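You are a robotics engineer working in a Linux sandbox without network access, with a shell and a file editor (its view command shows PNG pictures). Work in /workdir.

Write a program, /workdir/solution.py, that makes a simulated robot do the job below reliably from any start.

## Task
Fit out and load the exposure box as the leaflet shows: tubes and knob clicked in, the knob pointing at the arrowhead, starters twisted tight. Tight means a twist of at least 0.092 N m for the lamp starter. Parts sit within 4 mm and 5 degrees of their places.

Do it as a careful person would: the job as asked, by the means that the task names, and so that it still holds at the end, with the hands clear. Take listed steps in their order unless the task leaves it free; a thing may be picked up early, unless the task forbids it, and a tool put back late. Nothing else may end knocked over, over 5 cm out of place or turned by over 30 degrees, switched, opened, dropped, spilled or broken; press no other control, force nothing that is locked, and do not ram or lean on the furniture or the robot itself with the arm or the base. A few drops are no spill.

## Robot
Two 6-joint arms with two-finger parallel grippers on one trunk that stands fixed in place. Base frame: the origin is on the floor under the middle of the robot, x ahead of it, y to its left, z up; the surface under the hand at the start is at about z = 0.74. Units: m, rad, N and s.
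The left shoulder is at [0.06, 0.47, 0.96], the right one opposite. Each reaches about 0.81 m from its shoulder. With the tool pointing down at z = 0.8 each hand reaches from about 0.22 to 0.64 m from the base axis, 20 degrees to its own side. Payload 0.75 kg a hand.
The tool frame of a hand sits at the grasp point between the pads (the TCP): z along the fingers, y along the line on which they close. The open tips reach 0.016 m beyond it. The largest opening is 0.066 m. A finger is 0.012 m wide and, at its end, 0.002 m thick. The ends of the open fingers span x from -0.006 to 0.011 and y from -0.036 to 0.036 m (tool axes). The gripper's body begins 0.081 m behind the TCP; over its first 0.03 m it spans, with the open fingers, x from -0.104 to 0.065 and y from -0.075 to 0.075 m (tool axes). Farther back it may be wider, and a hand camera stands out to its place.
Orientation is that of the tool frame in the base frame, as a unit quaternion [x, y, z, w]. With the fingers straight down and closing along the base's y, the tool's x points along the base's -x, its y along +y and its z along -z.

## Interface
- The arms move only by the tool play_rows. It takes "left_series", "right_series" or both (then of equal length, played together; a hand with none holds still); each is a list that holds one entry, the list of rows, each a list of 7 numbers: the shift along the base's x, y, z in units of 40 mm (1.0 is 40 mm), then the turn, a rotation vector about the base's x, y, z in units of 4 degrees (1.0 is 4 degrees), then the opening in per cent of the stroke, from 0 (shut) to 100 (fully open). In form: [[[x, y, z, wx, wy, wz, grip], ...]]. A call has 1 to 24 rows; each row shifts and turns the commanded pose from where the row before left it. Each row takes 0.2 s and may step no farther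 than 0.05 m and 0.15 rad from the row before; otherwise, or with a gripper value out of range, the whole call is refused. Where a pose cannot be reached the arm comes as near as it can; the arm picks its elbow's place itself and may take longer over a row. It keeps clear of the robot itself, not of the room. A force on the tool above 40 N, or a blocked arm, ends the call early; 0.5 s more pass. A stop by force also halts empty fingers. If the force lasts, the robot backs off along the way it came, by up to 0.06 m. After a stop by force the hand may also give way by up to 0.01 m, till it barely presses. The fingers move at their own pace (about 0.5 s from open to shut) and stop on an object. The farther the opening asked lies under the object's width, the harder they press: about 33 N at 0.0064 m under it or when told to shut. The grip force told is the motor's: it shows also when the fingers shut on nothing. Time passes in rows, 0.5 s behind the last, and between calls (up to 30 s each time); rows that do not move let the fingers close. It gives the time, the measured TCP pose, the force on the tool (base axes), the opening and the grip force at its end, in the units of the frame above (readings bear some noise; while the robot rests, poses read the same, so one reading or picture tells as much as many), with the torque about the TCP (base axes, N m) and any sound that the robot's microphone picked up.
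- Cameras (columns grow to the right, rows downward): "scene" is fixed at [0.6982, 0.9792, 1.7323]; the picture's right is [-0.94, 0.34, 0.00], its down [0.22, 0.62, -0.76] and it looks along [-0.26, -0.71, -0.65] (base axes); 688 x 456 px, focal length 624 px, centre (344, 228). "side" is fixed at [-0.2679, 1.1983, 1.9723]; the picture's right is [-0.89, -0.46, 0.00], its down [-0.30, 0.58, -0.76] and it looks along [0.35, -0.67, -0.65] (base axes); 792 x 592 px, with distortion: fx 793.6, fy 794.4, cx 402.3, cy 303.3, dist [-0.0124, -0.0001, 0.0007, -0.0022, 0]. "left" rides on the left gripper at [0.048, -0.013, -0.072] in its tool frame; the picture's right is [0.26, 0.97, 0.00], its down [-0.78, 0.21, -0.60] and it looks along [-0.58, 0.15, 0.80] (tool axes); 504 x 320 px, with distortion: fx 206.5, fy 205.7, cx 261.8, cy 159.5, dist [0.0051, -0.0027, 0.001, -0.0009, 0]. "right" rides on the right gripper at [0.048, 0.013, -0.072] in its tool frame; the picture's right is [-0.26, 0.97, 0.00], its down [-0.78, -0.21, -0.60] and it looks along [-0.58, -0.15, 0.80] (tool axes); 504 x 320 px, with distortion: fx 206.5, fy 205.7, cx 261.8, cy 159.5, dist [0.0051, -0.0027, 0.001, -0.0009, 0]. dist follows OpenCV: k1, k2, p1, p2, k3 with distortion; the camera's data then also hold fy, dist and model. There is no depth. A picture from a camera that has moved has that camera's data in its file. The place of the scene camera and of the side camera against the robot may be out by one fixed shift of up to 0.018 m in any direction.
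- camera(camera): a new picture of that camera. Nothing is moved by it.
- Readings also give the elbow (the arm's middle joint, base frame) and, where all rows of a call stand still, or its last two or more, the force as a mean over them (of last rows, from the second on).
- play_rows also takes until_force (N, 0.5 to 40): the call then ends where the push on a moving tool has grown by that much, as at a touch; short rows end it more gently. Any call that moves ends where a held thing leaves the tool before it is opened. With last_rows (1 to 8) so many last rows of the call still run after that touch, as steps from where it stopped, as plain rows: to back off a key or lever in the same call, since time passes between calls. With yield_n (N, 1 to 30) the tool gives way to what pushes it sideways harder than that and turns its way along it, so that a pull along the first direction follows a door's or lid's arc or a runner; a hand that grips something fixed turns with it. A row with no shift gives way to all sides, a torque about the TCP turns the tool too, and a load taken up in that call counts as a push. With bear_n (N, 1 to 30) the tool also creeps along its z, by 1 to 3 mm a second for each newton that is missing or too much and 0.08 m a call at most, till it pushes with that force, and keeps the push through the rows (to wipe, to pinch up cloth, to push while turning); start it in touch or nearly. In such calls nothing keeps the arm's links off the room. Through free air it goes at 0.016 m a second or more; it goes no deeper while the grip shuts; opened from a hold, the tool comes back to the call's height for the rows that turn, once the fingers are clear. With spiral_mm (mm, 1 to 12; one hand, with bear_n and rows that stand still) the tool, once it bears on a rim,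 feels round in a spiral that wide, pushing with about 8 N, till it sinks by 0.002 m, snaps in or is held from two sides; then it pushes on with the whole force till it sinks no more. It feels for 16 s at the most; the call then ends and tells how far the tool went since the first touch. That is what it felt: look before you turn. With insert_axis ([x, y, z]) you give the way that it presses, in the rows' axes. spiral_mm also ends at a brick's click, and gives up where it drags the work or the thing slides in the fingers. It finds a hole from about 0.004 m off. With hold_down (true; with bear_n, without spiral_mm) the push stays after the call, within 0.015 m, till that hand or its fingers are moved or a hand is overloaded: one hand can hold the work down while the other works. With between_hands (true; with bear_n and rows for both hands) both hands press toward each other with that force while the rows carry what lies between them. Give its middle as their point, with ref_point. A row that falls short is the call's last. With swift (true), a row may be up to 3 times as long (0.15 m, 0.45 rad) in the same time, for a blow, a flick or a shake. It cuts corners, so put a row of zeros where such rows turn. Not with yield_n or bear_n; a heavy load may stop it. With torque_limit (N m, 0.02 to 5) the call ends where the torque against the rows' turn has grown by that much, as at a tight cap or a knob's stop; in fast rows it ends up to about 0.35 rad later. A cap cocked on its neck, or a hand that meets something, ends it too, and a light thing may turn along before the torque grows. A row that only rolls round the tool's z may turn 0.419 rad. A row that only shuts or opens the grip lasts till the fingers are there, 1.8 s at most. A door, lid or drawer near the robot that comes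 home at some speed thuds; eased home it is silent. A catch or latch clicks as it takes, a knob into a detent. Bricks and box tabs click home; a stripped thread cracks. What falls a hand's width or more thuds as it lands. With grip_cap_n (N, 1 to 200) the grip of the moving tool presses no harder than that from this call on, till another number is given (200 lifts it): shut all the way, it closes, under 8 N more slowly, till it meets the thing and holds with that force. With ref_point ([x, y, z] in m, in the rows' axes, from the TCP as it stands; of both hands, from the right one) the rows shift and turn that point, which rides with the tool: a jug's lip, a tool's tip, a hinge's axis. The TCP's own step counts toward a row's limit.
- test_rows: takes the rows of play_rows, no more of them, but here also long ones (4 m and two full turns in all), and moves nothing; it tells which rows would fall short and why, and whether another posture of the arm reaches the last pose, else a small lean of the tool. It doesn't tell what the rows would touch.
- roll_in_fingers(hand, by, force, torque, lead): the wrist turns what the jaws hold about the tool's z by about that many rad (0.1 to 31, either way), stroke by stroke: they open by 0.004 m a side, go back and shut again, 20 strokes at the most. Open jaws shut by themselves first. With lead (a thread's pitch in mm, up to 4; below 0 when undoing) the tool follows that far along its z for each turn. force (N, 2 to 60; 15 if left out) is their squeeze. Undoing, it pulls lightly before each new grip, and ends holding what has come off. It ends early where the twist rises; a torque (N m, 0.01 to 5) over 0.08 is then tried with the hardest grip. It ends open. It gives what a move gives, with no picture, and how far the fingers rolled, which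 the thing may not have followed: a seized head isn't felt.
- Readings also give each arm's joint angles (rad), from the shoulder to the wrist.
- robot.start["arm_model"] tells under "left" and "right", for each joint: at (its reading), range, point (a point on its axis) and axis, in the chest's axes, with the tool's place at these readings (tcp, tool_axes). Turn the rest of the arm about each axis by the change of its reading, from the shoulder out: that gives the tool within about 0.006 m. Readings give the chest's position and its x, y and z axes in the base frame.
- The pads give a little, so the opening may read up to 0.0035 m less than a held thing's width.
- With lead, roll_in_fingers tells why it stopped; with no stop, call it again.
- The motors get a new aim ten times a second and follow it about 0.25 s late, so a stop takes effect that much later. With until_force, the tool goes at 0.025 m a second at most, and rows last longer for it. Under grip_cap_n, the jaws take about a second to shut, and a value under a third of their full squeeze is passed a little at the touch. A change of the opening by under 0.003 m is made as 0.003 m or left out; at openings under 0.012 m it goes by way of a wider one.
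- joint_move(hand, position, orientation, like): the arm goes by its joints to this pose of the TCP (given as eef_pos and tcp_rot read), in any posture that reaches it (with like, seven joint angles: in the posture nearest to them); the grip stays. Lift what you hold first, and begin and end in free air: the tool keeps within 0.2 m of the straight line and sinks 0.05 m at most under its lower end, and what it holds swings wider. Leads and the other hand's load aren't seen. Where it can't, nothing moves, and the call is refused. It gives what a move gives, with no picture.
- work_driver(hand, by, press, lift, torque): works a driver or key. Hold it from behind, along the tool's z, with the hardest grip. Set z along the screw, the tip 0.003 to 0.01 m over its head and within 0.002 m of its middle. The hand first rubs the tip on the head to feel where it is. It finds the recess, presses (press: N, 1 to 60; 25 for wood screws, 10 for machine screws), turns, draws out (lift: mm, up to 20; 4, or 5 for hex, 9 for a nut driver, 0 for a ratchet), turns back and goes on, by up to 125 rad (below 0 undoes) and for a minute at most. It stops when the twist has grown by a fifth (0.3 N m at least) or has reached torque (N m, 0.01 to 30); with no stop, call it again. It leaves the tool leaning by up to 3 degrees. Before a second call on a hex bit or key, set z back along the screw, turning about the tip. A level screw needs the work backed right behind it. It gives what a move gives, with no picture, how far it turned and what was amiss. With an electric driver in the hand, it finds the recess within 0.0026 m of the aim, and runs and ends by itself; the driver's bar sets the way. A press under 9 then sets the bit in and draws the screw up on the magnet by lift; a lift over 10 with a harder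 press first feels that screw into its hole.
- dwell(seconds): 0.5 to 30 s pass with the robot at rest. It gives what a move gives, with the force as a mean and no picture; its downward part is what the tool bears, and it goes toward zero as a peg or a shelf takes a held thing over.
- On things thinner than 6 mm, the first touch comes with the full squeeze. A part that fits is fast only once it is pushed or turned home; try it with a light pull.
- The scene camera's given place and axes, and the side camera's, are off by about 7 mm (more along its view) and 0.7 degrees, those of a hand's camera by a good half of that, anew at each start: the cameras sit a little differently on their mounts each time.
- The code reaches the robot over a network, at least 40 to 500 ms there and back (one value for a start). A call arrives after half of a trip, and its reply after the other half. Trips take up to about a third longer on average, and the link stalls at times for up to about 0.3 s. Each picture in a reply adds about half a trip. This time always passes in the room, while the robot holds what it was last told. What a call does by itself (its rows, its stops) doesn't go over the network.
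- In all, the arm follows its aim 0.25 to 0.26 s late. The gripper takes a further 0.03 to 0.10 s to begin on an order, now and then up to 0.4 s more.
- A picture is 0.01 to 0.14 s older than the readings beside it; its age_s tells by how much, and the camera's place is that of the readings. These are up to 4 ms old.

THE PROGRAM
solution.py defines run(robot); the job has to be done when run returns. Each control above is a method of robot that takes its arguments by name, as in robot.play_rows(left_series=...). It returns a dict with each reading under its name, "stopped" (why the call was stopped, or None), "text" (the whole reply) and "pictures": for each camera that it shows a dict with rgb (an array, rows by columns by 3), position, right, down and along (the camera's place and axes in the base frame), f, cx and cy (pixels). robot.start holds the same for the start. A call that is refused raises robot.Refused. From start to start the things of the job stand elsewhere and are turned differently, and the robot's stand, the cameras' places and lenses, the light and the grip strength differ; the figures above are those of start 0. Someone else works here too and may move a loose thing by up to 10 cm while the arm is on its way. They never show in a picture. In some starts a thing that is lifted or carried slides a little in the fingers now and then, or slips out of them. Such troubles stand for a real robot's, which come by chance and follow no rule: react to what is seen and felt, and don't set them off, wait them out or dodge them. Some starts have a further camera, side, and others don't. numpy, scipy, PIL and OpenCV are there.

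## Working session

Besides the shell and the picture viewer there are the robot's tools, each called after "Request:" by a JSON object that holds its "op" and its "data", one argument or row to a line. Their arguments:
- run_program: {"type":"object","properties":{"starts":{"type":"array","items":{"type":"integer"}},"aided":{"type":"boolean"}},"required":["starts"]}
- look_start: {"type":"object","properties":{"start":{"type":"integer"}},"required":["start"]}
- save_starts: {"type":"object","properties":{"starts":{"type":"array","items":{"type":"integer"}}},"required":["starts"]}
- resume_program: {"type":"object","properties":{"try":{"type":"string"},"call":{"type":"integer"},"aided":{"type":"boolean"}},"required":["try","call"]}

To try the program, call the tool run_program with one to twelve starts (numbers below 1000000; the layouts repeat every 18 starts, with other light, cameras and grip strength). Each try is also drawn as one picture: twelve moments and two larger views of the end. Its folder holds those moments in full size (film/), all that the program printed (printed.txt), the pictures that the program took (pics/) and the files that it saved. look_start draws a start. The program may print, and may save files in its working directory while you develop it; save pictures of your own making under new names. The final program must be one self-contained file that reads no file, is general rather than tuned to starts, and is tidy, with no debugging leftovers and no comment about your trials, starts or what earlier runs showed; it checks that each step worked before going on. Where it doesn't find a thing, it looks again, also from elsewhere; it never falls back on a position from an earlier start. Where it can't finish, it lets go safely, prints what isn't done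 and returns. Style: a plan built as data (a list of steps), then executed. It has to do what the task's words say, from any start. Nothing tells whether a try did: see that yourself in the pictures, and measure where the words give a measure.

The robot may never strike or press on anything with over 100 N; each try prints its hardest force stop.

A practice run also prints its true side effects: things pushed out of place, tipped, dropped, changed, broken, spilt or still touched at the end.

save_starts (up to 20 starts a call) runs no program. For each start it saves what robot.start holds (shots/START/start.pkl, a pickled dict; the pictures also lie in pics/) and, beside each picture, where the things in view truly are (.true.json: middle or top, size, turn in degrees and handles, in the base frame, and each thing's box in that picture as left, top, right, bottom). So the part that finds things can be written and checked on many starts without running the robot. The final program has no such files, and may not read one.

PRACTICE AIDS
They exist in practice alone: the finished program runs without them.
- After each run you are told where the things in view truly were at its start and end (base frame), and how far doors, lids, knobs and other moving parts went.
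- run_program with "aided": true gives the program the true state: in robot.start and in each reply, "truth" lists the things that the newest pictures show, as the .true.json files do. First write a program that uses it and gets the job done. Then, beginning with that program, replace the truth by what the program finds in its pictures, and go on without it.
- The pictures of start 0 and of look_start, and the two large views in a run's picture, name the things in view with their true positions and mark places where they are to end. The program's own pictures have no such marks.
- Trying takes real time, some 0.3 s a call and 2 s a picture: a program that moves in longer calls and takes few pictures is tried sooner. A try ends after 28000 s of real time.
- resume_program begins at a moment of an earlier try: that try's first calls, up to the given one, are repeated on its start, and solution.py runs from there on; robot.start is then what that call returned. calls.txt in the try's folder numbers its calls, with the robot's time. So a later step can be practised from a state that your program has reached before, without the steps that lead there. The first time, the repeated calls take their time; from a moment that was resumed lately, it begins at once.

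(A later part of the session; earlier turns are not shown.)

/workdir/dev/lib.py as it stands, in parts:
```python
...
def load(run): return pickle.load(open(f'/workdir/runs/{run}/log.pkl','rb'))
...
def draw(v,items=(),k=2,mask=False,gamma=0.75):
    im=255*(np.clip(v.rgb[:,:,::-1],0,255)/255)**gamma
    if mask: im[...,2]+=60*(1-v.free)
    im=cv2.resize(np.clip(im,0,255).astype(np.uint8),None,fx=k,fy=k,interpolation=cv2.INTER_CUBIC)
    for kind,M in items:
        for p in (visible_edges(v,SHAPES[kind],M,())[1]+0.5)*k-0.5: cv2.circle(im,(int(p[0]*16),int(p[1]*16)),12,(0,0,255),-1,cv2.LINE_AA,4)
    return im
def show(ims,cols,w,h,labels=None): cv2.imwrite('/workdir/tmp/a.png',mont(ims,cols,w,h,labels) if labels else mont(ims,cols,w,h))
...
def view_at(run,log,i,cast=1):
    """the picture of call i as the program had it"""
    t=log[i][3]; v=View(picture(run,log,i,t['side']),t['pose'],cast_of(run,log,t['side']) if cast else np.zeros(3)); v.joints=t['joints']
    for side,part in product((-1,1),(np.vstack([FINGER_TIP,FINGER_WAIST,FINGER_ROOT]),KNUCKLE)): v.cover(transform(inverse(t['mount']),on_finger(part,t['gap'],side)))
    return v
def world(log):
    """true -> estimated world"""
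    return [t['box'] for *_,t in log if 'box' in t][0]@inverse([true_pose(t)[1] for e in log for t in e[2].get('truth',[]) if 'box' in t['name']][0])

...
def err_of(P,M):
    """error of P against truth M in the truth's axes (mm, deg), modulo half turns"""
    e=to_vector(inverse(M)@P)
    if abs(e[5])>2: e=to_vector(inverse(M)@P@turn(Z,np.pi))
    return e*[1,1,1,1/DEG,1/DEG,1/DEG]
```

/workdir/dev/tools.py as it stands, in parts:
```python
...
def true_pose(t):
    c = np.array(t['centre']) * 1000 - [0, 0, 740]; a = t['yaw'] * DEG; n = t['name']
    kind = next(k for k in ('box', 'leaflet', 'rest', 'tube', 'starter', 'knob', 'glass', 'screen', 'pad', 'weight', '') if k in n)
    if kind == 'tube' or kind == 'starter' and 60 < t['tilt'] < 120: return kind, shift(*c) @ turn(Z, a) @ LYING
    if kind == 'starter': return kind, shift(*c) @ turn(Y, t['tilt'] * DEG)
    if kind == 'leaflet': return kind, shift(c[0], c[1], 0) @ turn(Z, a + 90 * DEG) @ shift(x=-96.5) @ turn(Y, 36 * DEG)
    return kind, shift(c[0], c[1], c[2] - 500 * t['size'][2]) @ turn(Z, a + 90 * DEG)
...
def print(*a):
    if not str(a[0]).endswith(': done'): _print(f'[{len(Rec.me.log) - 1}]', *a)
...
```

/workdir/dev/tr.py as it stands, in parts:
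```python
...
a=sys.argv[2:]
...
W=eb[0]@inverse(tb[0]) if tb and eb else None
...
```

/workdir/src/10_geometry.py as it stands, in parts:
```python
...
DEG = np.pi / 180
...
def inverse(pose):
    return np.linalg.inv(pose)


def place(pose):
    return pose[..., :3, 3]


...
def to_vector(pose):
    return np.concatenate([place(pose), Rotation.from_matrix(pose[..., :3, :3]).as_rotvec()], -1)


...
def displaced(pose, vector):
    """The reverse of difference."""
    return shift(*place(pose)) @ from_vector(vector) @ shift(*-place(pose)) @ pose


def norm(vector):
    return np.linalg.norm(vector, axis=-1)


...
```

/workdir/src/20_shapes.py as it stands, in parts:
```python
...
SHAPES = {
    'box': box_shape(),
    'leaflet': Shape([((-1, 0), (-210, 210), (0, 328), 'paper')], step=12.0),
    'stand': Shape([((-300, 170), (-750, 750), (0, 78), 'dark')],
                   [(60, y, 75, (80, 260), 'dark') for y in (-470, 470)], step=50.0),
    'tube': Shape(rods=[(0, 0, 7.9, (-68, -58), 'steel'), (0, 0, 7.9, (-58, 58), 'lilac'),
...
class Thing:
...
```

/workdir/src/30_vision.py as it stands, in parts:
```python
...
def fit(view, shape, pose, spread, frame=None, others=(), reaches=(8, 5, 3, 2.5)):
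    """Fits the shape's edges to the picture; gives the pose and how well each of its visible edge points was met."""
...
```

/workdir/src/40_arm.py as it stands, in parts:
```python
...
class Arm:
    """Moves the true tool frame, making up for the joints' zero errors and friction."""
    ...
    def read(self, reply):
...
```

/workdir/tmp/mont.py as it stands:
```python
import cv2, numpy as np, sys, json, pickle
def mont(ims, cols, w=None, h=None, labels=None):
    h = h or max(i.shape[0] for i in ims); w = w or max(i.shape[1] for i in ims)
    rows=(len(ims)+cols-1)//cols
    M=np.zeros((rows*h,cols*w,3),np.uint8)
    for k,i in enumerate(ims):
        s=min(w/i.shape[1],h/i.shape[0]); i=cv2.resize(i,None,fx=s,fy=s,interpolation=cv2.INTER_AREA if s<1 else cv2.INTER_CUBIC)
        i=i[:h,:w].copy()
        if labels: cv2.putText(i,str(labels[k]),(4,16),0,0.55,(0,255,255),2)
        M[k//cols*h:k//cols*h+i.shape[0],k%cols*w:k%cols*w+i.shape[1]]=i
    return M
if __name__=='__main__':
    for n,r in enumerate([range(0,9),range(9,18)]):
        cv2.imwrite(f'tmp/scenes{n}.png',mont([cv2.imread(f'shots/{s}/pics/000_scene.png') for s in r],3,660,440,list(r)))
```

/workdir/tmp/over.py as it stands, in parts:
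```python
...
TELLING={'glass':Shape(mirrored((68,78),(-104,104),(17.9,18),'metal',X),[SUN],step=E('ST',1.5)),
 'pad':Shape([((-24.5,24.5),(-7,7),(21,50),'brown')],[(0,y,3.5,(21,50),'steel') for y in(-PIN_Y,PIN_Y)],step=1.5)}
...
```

View /workdir/tmp/a.png

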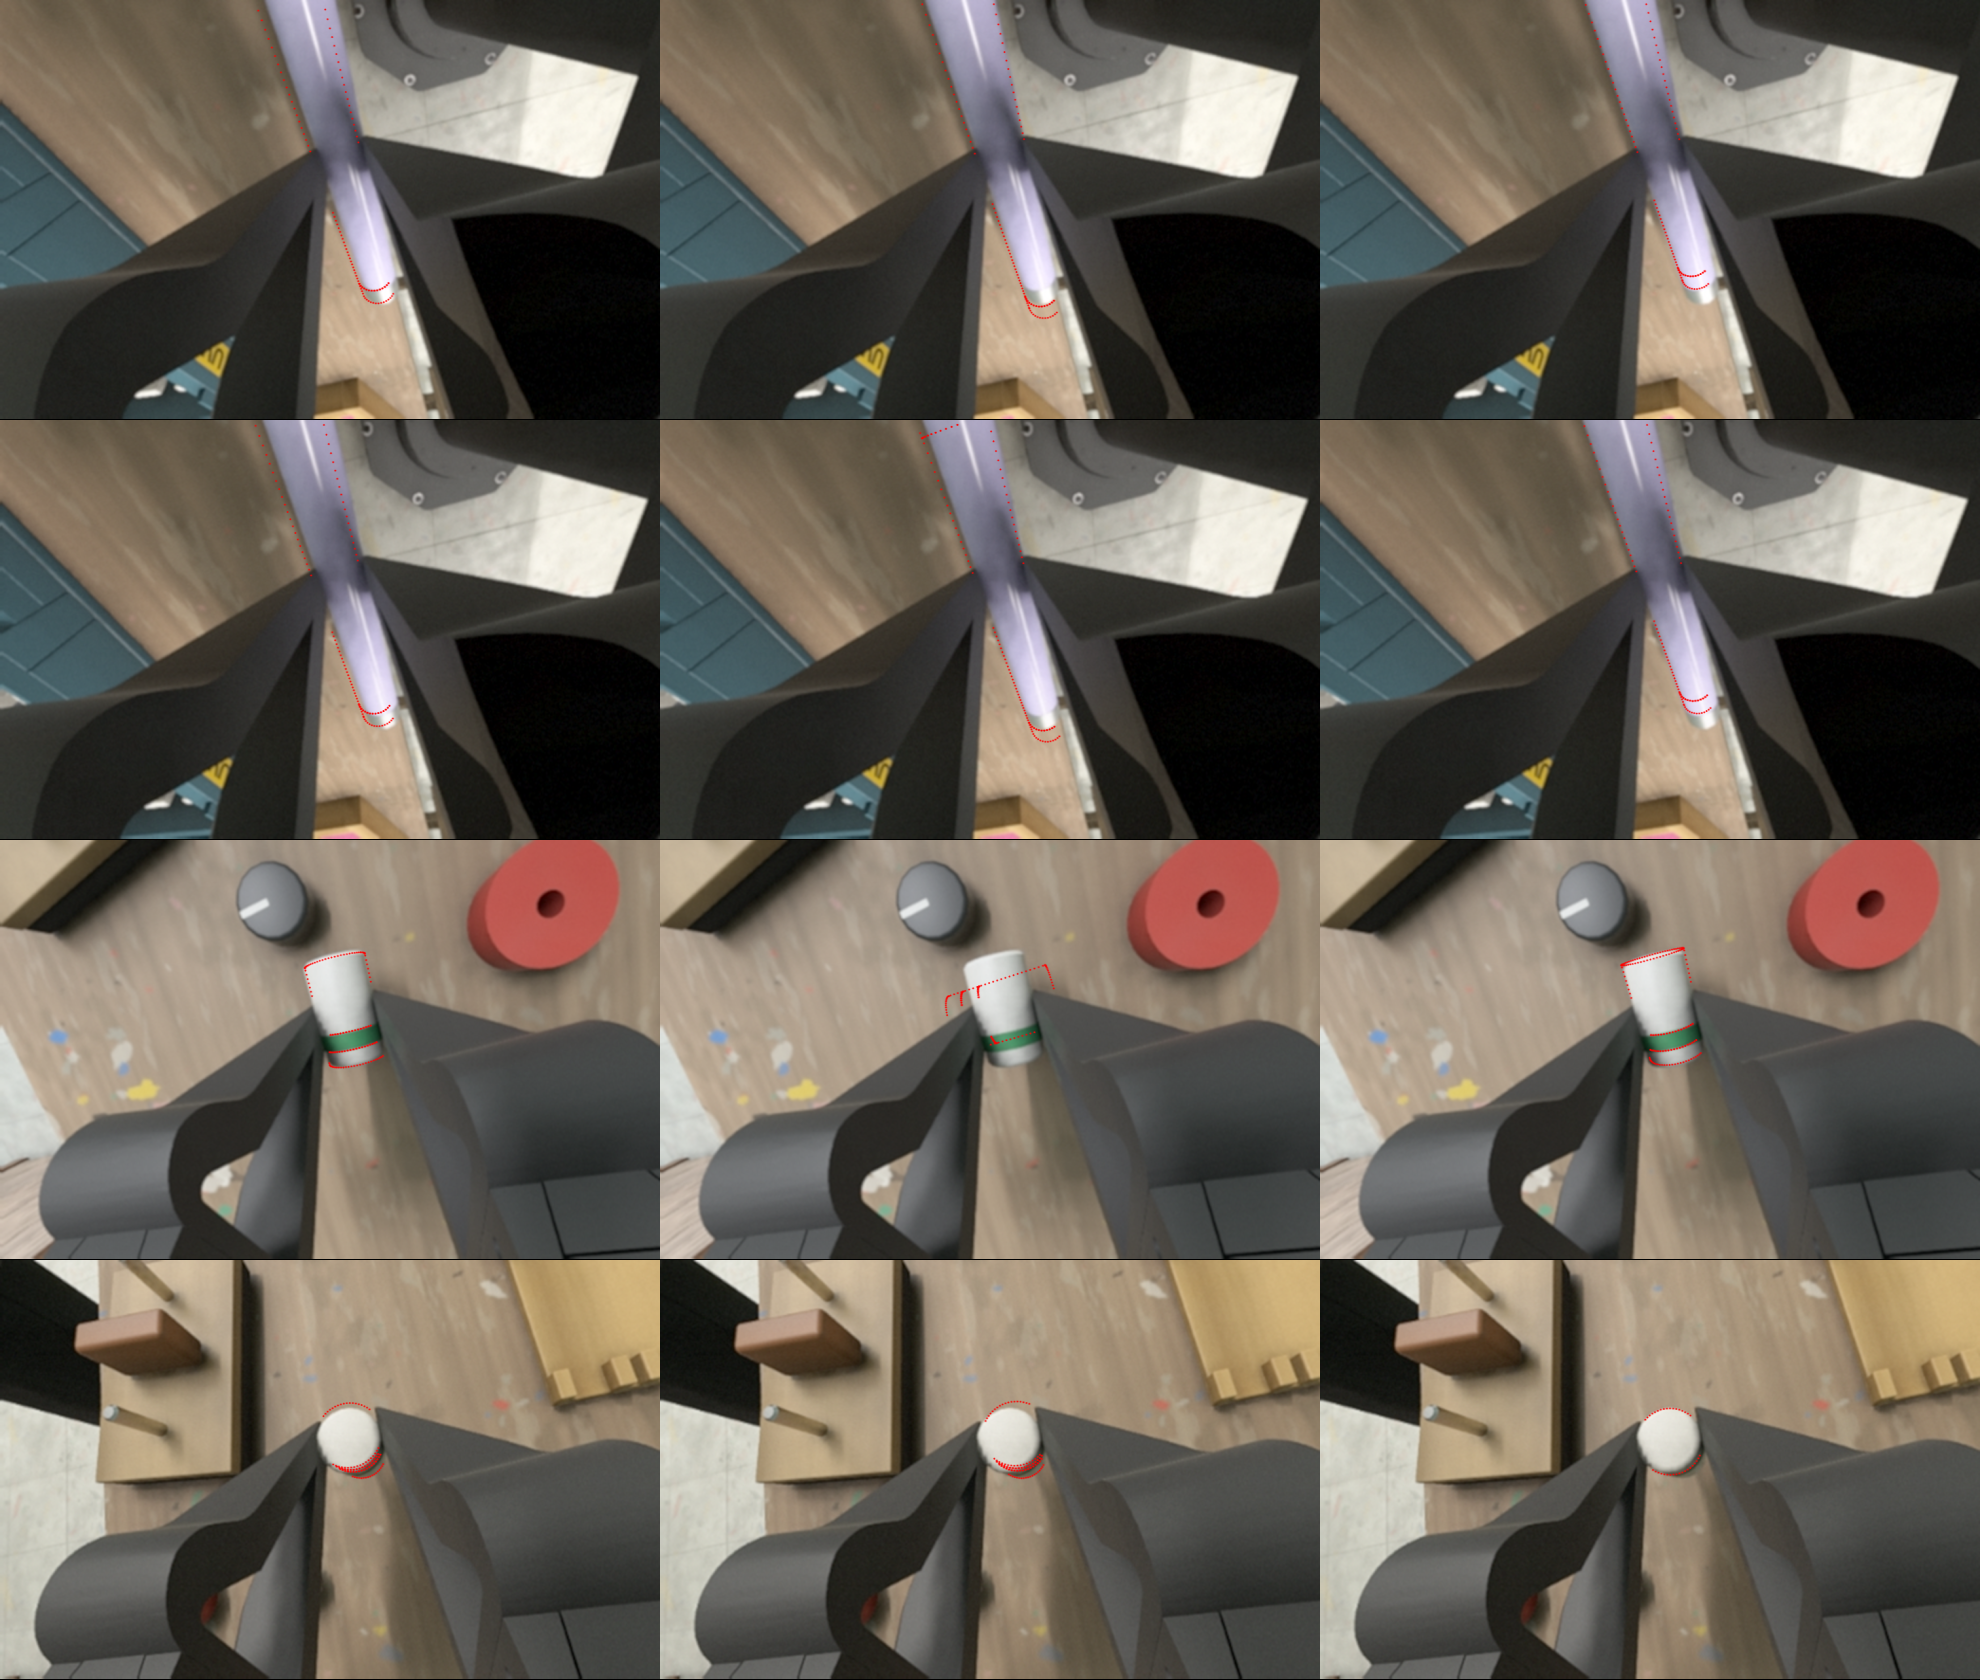

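```bash
cd /workdir && cat > tmp/t65.py <<'E'
exec(open('/workdir/dev/lib.py').read())
np.set_printoptions(precision=1)
for run in '017_start3 017_start8 018_start18 018_start20 018_start24 018_start29 018_start30 018_start34 020_start38 020_start49 020_start53'.split():
    log=load(run); out=''
    for s in('left','right'):
        t=[t for n,kw,r,t in log if n=='camera' and t['side']==s][-1]; a=Arm(type('R',(),dict(start=dict(log[0][2],pictures={c:dict(p) for c,p in log[0][2]['pictures'].items()}))),s)
        e=to_vector(inverse(a.told_mount)@t['mount'])[:3]; out+=f' {s} mount {e} zero {t["zero"]/DEG}'
    g=[round(t['gap'],1) for n,kw,r,t in log if n=='camera' and t.get('held') and t['held'][0]=='tube']
    print(run,out,sorted(set(g)),{tuple(x['size']) for x in log[0][2]['truth'] if 'tube' in x['name']})
E
python tmp/t65.py; python dev/tr.py 018_start20 80 98
```

```text
017_start3  left mount [ 0.3 -1.8  4.3] zero [ 0.4 -0.1  0.2  0.4  1.8 -2.9] right mount [ 2.7 -1.7  3.3] zero [ 0.  -0.2  0.4  0.8 -0.7  2.1] [14.3] {(0.1, 0.103, 0.012), (0.136, 0.016, 0.016)}
017_start8  left mount [-2.9  1.5  6.8] zero [ 0.3 -0.2  0.4 -2.2  1.2  0.2] right mount [ 2.8  1.2 -3.9] zero [ 0.6 -0.3  0.3 -2.8  1.3  1.8] [14.3, 14.7] {(0.1, 0.103, 0.012), (0.136, 0.016, 0.016)}
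018_start18  left mount [-1.7  7.8  1.5] zero [ 1.2  0.3 -0.2 -5.4  2.5 -5.9] right mount [ 2.2 -0.3  0.3] zero [ 0.9 -0.1  0.4 -0.2  1.8 -3.5] [14.8] {(0.1, 0.103, 0.012), (0.136, 0.016, 0.016)}
018_start20  left mount [0.5 5.8 7.3] zero [ 0.3  0.  -0.5 -0.4  2.7 -4.1] right mount [0. 0. 0.] zero [ 0.4  2.6 -2.2  2.3 -2.5  3.3] [13.5, 13.9, 14.6] {(0.1, 0.103, 0.012), (0.136, 0.016, 0.016)}
018_start24  left mount [ 3.3 -0.7  1.4] zero [ 0.2  0.3 -0.2 -1.1 -0.1 -4.2] right mount [-1.7 -0.9  1.6] zero [-0.5 -0.5  0.4  1.6 -0.2 -1.3] [14.4, 14.5] {(0.1, 0.103, 0.012), (0.136, 0.016, 0.016)}
018_start29  left mount [-2.5 -1.2  5.4] zero [-0.1 -0.4  0.6  0.6 -1.1 -0.3] right mount [ 1.8  3.6 10.6] zero [-0.7 -0.4  0.3  2.5 -0.5  1. ] [14.5] {(0.1, 0.103, 0.012), (0.136, 0.016, 0.016)}
018_start30  left mount [-1.2 -0.1 -1.5] zero [ 1.  -0.6  0.2 -4.6 -2.5 -0.5] right mount [-2.9  2.4  4.3] zero [-0.3  0.   0.1  0.6 -2.   2.7] [14.5, 14.6] {(0.1, 0.103, 0.012), (0.136, 0.016, 0.016)}
018_start34  left mount [-0.6 -1.5  2.2] zero [-0.5 -0.5  0.4 -0.1 -3.4 -2.3] right mount [-0.3  3.8  1.3] zero [-1.1 -0.1  0.3  1.   1.3 -5.1] [14.6] {(0.1, 0.103, 0.012), (0.136, 0.016, 0.016)}
020_start38  left mount [ 0.1 -2.5 -1.6] zero [ 0.8 -0.1 -0.2 -0.4  2.5 -4.3] right mount [0.4 1.1 4.7] zero [-0.2 -0.   0.2  2.  -1.5  2.6] [14.5] {(0.1, 0.103, 0.012), (0.136, 0.016, 0.016)}
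020_start49  left mount [-1.8  0.7  3.5] zero [ 0.  -0.6 -0.2 -2.  -2.6 -1.8] right mount [-2.9 -1.1  1.7] zero [-0.7 -0.3  0.4  0.5  0.2  2.4] [14.5] {(0.1, 0.103, 0.012), (0.136, 0.016, 0.016)}
020_start53  left mount [-0.6  0.2  2.3] zero [-0.1 -0.2  0.4  0.8 -1.8  1. ] right mount [ 2.1 -0.7  0.9] zero [ 0.1  0.5 -0.3 -0.7 -1.2  2.5] [14.4] {(0.1, 0.103, 0.012), (0.136, 0.016, 0.016)}
80 r recover>grip (626.3,-211.6,25.9) F(4,2,1) g30.0
81 r recover>glide (634.8,-207.4,87.6) err(8.5,4.2,21.7) F(-3,-1,-6) g30.0 leg ('right', 0, 16, 10, ([ 623., -211.,   10.]), ([270.,   5.,   9.]), False)
83 r fetch>travel (622.8,-207.7,76.7) err(3.0,0.8,5.7)
84 r fetch leg ('right', 0, 16, 10, ([ 630., -214.,    9.]), ([270.,   5.,   9.]), False)
85 r fetch>travel (630.3,-210.3,76.1) err(2.7,1.1,6.3)
86 r fetch
87 r close_on>glide (629.9,-216.7,43.4) err(0.3,-0.0,0.0) F(3,2,4) g27.0
88 r close_on>glide (631.0,-215.0,20.2) err(1.4,1.7,0.8) F(-20,-8,3) g27.0
89 r fetch>close_on>grip (630.8,-214.8,19.4) F(-23,-9,2) g13.5
90 r close_on>glide (631.1,-213.6,46.4) err(0.3,1.2,2.0) F(23,11,-3) g13.5 held(634.4,-216.9,35.9) true(627.3,-209.4,40.0) 10
91 r set_down>travel (266.1,11.2,45.6) err(-3.9,1.9,-4.1)
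92 r fetch>set_down>look_in_hand inhand(-5.1,0.2,9.7)(-0.2,-7.0,-1.4) est-true(1.6,-2.3,-13.7) tilt1.0
93 r set_down>glide (270.4,7.2,36.9) err(0.2,0.5,-0.4) F(-7,-16,1) g13.5 held(270.3,5.6,16.6) true(269.1,9.5,32.0) 6
94 r set_down>glide (271.4,8.7,29.3) err(1.3,2.0,2.0) F(1,3,4) g13.5 held(271.4,7.2,9.0) true(270.1,10.5,24.0) 6
95 r let_go>glide (270.6,8.8,28.8) err(-0.8,0.1,-0.6) F(-0,-1,-2) g13.5 held(270.5,7.3,8.4) true(270.1,10.5,23.0) 6
96 r set_down>let_go>grip (271.0,8.6,28.8) F(-2,-6,-1) g27.6 held(270.9,7.2,8.5) true(270.1,9.5,8.0) 3
97 r let_go>glide (270.2,8.5,78.9) err(-0.7,-0.2,0.1) F(-1,-2,-6) g27.6 leg ('left', 0, 16, 0, ([271.,   7.,   9.]), ([523., 108.,  22.]), True)
98 r make_way>travel (341.3,-468.7,320.8) err(0.5,-2.8,-0.8)
```

```bash
cd /workdir && cat > tmp/t66.py <<'E'
# replay the check of lay_in parts
exec(open('/workdir/dev/lib.py').read())
np.set_printoptions(precision=1)
for run in sys.argv[1:]:
    log=load(run); W=world(log)
    for i,(n,kw,r,t) in enumerate(log):
        if 'misfit' in t and t['thing'][0] in('glass','screen','pad','weight'):
            k=t['thing'][0]; T=[(W@true_pose(x)[1],x['tilt']) for x in r['truth'] if true_pose(x)[0]==k]; M,tl=min(T,key=lambda M:norm(place(M[0])-place(t['goal'])))
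            print(run,i,k,'measured',t['misfit']*[1,1,1,1/DEG,1/DEG,1/DEG],'true',err_of(M,t['goal'])[[0,1,2,5]],tl,'in room',place(M)-place(t['goal']))
E
python tmp/t66.py 020_start38 020_start49 020_start53; python dev/tr.py 020_start49 443 470
```

```text
020_start38 405 glass measured [-0.8  0.4 -1.3 -0.5 -0.8 -0.2] true [-1.  0.  0. -0.] 0 in room [-1. -0.  0.]
020_start38 424 screen measured [-0.4 -0.4 -0.3 -0.1 -0.2  0.3] true [ 0.  1.  0. -0.] 0 in room [ 0. -1.  0.]
020_start38 758 pad measured [-1.   0.1 -0.   1.  -0.2 -0.4] true [-1.4  1.6  0.3 -0.3] 0 in room [ 1.4 -1.6  0.3]
020_start38 786 weight measured [ 1.1 -0.3  2.  -0.1  0.2  0. ] true [  -1.     2.5    1.  -100.9] 0 in room [ 2.6 -0.4  1. ]
020_start38 823 weight measured [-0.4  0.7  0.7 -0.3 -0.1 -0.6] true [ 1.1  1.1 -0.3 -3.9] 0 in room [ 1.5 -0.4 -0.3]
020_start49 724 glass measured [ 1.  -0.2 -1.4 -0.3  0.   0.1] true [ 1.5 -0.5  0.   0.4] 0 in room [ 1.4 -0.5  0. ]
020_start49 744 screen measured [-0.3  2.  -0.7 -0.3  0.4  0.1] true [-0.4 -1.5  0.   0.4] 0 in room [0.5 1.5 0. ]
020_start49 784 pad measured [-1.   0.6  0.3  1.1 -0.5  0.2] true [-0.2 -0.5  0.7 -0.7] 0 in room [-0.2 -0.5  0.7]
020_start49 804 weight measured [-0.2  0.7 -0.2 -0.2  0.2  0.7] true [ 1.6  1.2 -0.2 24.1] 0 in room [ 1.8 -0.8 -0.2]
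020_start49 849 weight measured [-0.1 -0.   1.6  0.1  0.2  1.1] true [ 1.1  0.4  1.  69.1] 0 in room [ 0.9 -0.8  1. ]
020_start53 428 glass measured [-1.8  0.6  1.5 -0.6  0.1  0.3] true [ 0. -1.  0.  0.] 0 in room [ 0. -1.  0.]
020_start53 452 screen measured [-0.3  1.  -0.8 -0.   0.1 -0.1] true [ 0.  0.  0. -0.] 0 in room [ 0. -0.  0.]
020_start53 474 pad measured [-2.  -1.9  6.7 -0.7  0.5 -0.3] true [ 0.3 -1.   0.8  0.1] 0 in room [ 0.3 -1.   0.8]
020_start53 505 pad measured [ 1.   1.3  0.   0.8 -0.2 -0.1] true [1.3 0.  0.8 0.1] 0 in room [1.3 0.  0.8]
020_start53 531 weight measured [-0.2  0.3  0.4  0.  -0.1 -0. ] true [ 1.  -0.8  0.3 21.2] 0 in room [-0.8 -1.   0.2]
020_start53 562 weight measured [-0.3 -0.   2.1  0.3  0.  -0.2] true [-0.7  1.3  1.4 66.2] 0 in room [-1.5 -0.   1.4]
443 l lower_into>look_in_hand seen(-0.5,-0.0,-0.1) inhand(-0.3,0.0,-6.9)(-0.0,4.1,-1.0) est-true(-1.1,-3.9,5.1) tilt2.0
444 l settle>glide (513.0,141.5,74.3) err(-0.6,0.4,-1.2) F(17,-12,-5) g11.7 held(440.0,146.0,55.6) true(441.3,149.5,52.0) 1 yaw-2/-1
445 l settle>nudge (513.6,140.6,74.4) err(0.2,-0.3,0.1) F(5,-4,-2) g11.7 held(440.8,145.5,55.5) true(441.3,148.5,52.0) 1 yaw-2/-1
446 l lower_into>glide (514.1,139.9,73.3) err(0.4,-1.2,7.8) F(-2,1,11) g11.7 held(441.3,144.6,54.0) true(442.3,148.5,50.0) 2 yaw-2/-1
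447 l lower_into>glide (513.9,140.0,72.7) err(-0.1,0.1,-0.6) push9 F(8,-6,11) g11.7 held(441.1,144.7,53.4) true(442.3,148.5,50.0) 2 yaw-2/-1
448 l lower_into>glide (513.9,140.0,75.5) err(-0.2,-1.0,-1.1) F(6,-4,-9) g11.7 held(441.1,144.7,56.2) true(442.3,148.5,51.0) 2 yaw-2/-1
449 l lower_into>look_in_hand seen(-1.0,0.0,-0.2) inhand(-0.4,0.4,4.2)(0.0,2.8,0.1) est-true(-0.9,-4.5,0.1) tilt2.0
450 l settle>glide (512.4,143.1,80.6) err(-0.4,0.1,1.0) F(17,-12,-5) g11.6 held(440.0,145.8,57.0) true(440.4,150.5,56.0) 1 yaw-2/-1
451 l lower_into>glide (512.9,144.2,73.4) err(0.1,1.1,3.8) F(-13,8,3) g11.7 held(440.3,146.6,50.3) true(440.4,151.5,50.0) 2 yaw-1/-1
452 l lower_into>glide (512.9,144.2,73.4) err(-0.0,0.0,0.0) push9 F(-5,2,5) g11.6 held(440.3,146.6,50.3) true(440.4,150.5,50.0) 2 yaw-1/-1
453 l lower_into>glide (513.5,144.3,78.9) err(-0.4,1.3,-1.9) F(-1,-0,-9) g11.7 held(440.8,146.7,56.0) true(441.4,151.5,55.0) 2 yaw-1/-0
454 l lower_into>look_in_hand seen(-0.9,0.0,-0.2) inhand(-4.5,0.2,-0.2)(0.0,4.2,-0.1) est-true(-0.4,-9.2,0.7) tilt2.0
455 l settle>glide (513.0,149.0,80.8) err(0.1,0.3,2.3) F(17,-11,-6) g11.7 held(440.5,145.6,58.6) true(440.4,155.5,57.0) 1 yaw-2/-1
456 l lower_into>glide (513.0,146.6,74.0) err(0.1,-2.0,5.5) F(2,1,9) g11.7 held(440.6,143.0,51.6) true(441.4,153.5,50.0) 2 yaw-2/-1
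457 l lower_into>glide (513.6,147.6,73.8) err(0.6,1.0,-0.3) push9 F(5,-3,10) g11.6 held(441.2,143.9,51.3) true(441.4,153.5,50.0) 2 yaw-2/-1
458 l lower_into>glide (514.5,147.1,77.6) err(0.7,-1.8,-2.1) F(-1,1,-10) g11.7 held(442.1,144.3,55.2) true(442.4,155.5,53.0) 3 yaw-2/-1
459 l lower_into>look_in_hand seen(0.0,0.0,0.0) inhand(0.1,-0.1,-0.0)(0.0,0.0,0.1) est-true(-0.4,-10.1,2.2) tilt3.0
460 l settle>nudge (514.3,147.8,78.6) err(0.5,-1.0,1.3) F(3,-2,-5) g11.6 held(441.8,144.8,56.3) true(442.4,155.5,54.0) 3 yaw-2/-1
461 l settle>nudge (513.9,148.4,77.9) err(-0.1,-0.5,-0.4) F(9,-7,-4) g11.6 held(441.4,145.5,55.7) true(442.4,155.5,54.0) 3 yaw-2/-1
462 l lower_into>glide (514.1,149.4,74.1) err(-0.0,0.1,5.4) F(3,-1,8) g11.6 held(441.5,145.6,52.1) true(442.4,155.5,50.0) 2 yaw-2/-0
463 l lower_into>glide (514.4,149.6,74.7) err(0.4,0.2,0.6) push9 F(9,-6,10) g11.6 held(441.9,145.7,52.6) true(442.4,155.5,50.0) 2 yaw-2/-0
464 l lower_into>glide (513.6,150.7,77.9) err(-0.2,1.7,-1.8) F(-0,1,-11) g11.6 held(440.9,147.1,56.2) true(441.4,157.5,54.0) 3 yaw-2/-0
465 l lower_into>look_in_hand seen(0.0,0.0,0.0) inhand(10.2,-0.2,-4.3)(-0.0,1.4,-0.0) est-true(-0.4,0.4,4.5) tilt3.0
466 l settle>glide (515.1,140.2,79.9) err(1.9,1.8,3.3) F(-13,9,-2) g11.6 held(442.7,146.8,59.5) true(442.3,146.5,54.0) 1 yaw-2/-0
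467 l settle>glide (512.7,138.0,76.7) err(-0.5,-0.4,0.0) F(2,-1,1) g11.6 held(440.3,144.8,56.3) true(440.3,144.5,51.0) 1 yaw-2/-1
468 l lower_into>glide (512.8,138.0,70.2) err(-0.4,-0.5,3.6) F(-12,7,3) g11.6 held(440.4,144.9,50.1) true(440.3,144.5,46.0) 0 yaw-2/-1
469 l lower_into>glide (512.8,138.0,70.2) err(-0.0,0.0,-0.0) push9 F(4,-2,8) g11.6 held(440.4,144.9,50.1) true(440.3,144.5,46.0) 0 yaw-2/-1
470 l lower_into>glide (512.7,138.9,74.0) err(-1.1,0.4,-3.6) F(-1,1,-12) g11.6 held(440.0,145.9,54.6) true(441.3,145.5,50.0) 0 yaw-1/-1
```

```bash
cd /workdir && cat > tmp/t67.py <<'E'
exec(open('/workdir/dev/lib.py').read()); exec(open('/workdir/tmp/over.py').read())
np.set_printoptions(precision=1)
R={}
rng=np.random.default_rng(0)
for run in '017_start3 017_start8 018_start24 018_start30 018_start34 020_start38 020_start49 020_start53'.split():
    log=load(run); W=world(log)
    for i,(n,kw,r,t) in enumerate(log):
        if n!='camera' or 'as_seen' not in t: continue
        k=t['step'].split()[0]; chk='misfit' in t['stack']
        if not (k=='pad' and chk or k=='weight'): continue
        T=[W@M for kk,M in map(true_pose,r['truth']) if kk=='pad']
        if not T: continue
        v=view_at(run,log,i); M=T[0]
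        others=[Thing(kk,P) for kk,P,f in t['things'] if kk!='pad']+([Thing('weight',t['pose']@inverse(t['mount'])@t['held'][1])] if t['held'] else [])
        what=k+('check' if chk else 'hand')+('top' if 'look' in t['stack'] else '')
        for name,shape in ('full',SHAPES['pad']),('handle',TELLING['pad']):
          for zs in 0.3,1.5:
            es=[]
            for rep in range(4):
                P0=displaced(M,np.r_[rng.normal(0,1.3,2),0,0,0,rng.normal(0,.01)])
                P=fit(v,shape,P0,(3,3,zs,.005,.005,.04),None,others,(7,4,3,2.5))[0]; es.append(err_of(P,M)[[0,1,2,5]])
            R.setdefault((what,name,zs),[]).extend(es)
for k,r in sorted(R.items()): r=np.array(r); print(k,len(r)//4,'med',np.median(r,0),'sd',r.std(0),'max',abs(r).max(0))
E
python tmp/t67.py
```

```text
('padcheck', 'full', 0.3) 5 med [-0.2 -0.4  0.1  0.4] sd [0.3 0.7 0.1 0.3] max [1.  1.6 0.2 0.5]
('padcheck', 'full', 1.5) 5 med [ 0.  -0.3  0.5  0.5] sd [0.2 0.5 0.9 0.4] max [0.3 0.8 2.4 0.6]
('padcheck', 'handle', 0.3) 5 med [-0.2 -0.2  0.   0.1] sd [0.6 0.7 0.  0.4] max [1.1 1.  0.1 1. ]
('padcheck', 'handle', 1.5) 5 med [-0.1  0.3  0.4  0.1] sd [0.7 0.7 0.9 0.5] max [1.1 1.  2.2 1. ]
('padchecktop', 'full', 0.3) 4 med [-0.   0.2 -0.   0.1] sd [0.6 0.1 0.1 0.2] max [1.2 0.4 0.2 0.3]
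('padchecktop', 'full', 1.5) 4 med [-0.1 -0.1 -0.5  0. ] sd [0.5 0.3 0.7 0.2] max [1.1 0.5 1.5 0.3]
('padchecktop', 'handle', 0.3) 4 med [-0.2  0.9  0.   0. ] sd [0.7 1.  0.  0.3] max [1.5 1.5 0.  0.6]
('padchecktop', 'handle', 1.5) 4 med [-0.2  0.1  0.2 -0. ] sd [0.6 1.2 0.3 0.3] max [1.5 1.6 0.7 0.6]
('weightcheck', 'full', 0.3) 10 med [ 0.  -0.2 -0.   0.2] sd [0.5 0.8 0.2 0.5] max [1.  2.4 0.3 1.2]
('weightcheck', 'full', 1.5) 10 med [-0.2 -0.3 -0.4  0.2] sd [0.4 0.5 1.2 0.4] max [0.9 1.1 2.1 0.9]
('weightcheck', 'handle', 0.3) 10 med [0.2 0.1 0.  0.3] sd [0.7 0.9 0.  0.6] max [1.3 2.3 0.1 1.4]
('weightcheck', 'handle', 1.5) 10 med [-0.   0.1  0.1  0.3] sd [0.6 1.1 0.9 0.6] max [1.3 4.5 2.1 1.5]
('weightchecktop', 'full', 0.3) 6 med [ 0.   0.4 -0.   0.2] sd [0.5 0.9 0.  0.1] max [0.8 2.7 0.1 0.5]
('weightchecktop', 'full', 1.5) 6 med [ 0.3  0.7 -0.7  0.2] sd [0.5 0.9 0.5 0.2] max [0.8 2.5 1.3 0.5]
('weightchecktop', 'handle', 0.3) 6 med [ 0.1  0.6 -0.   0.1] sd [0.4 0.9 0.  0.3] max [0.7 2.8 0.  0.6]
('weightchecktop', 'handle', 1.5) 6 med [ 0.1  0.6 -0.1  0.1] sd [0.4 0.8 0.4 0.2] max [0.6 2.7 0.9 0.5]
('weighthand', 'full', 0.3) 19 med [-0.1  0.3  0.   0.3] sd [0.6 0.8 0.1 0.4] max [1.2 1.7 0.2 1.1]
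('weighthand', 'full', 1.5) 19 med [0.1 0.2 0.1 0.3] sd [0.8 0.7 0.8 0.3] max [5.  1.8 1.9 0.7]
('weighthand', 'handle', 0.3) 19 med [0.1 0.4 0.  0.1] sd [1.  0.9 0.  0.7] max [4.5 3.7 0.1 2. ]
('weighthand', 'handle', 1.5) 19 med [0.2 0.4 0.1 0.2] sd [1.  0.9 0.7 0.7] max [4.2 2.3 2.4 2.3]
```

```bash
cd /workdir && cat > tmp/t68.py <<'E'
exec(open('/workdir/dev/lib.py').read())
ims=[]
for run,i in ('020_start38',405),('020_start53',428),('020_start49',724):
    log=load(run); t=log[i][3]; v=view_at(run,log,i)
    P=t['as_seen']@t['thing'][1]
    ims+=[draw(v,[],3)[:,200:1350],draw(v,[('glass',P)],3)[:,200:1350]]
show(ims[:4],2,1000,835)
E
python tmp/t68.py
```

```text
(no output)
```

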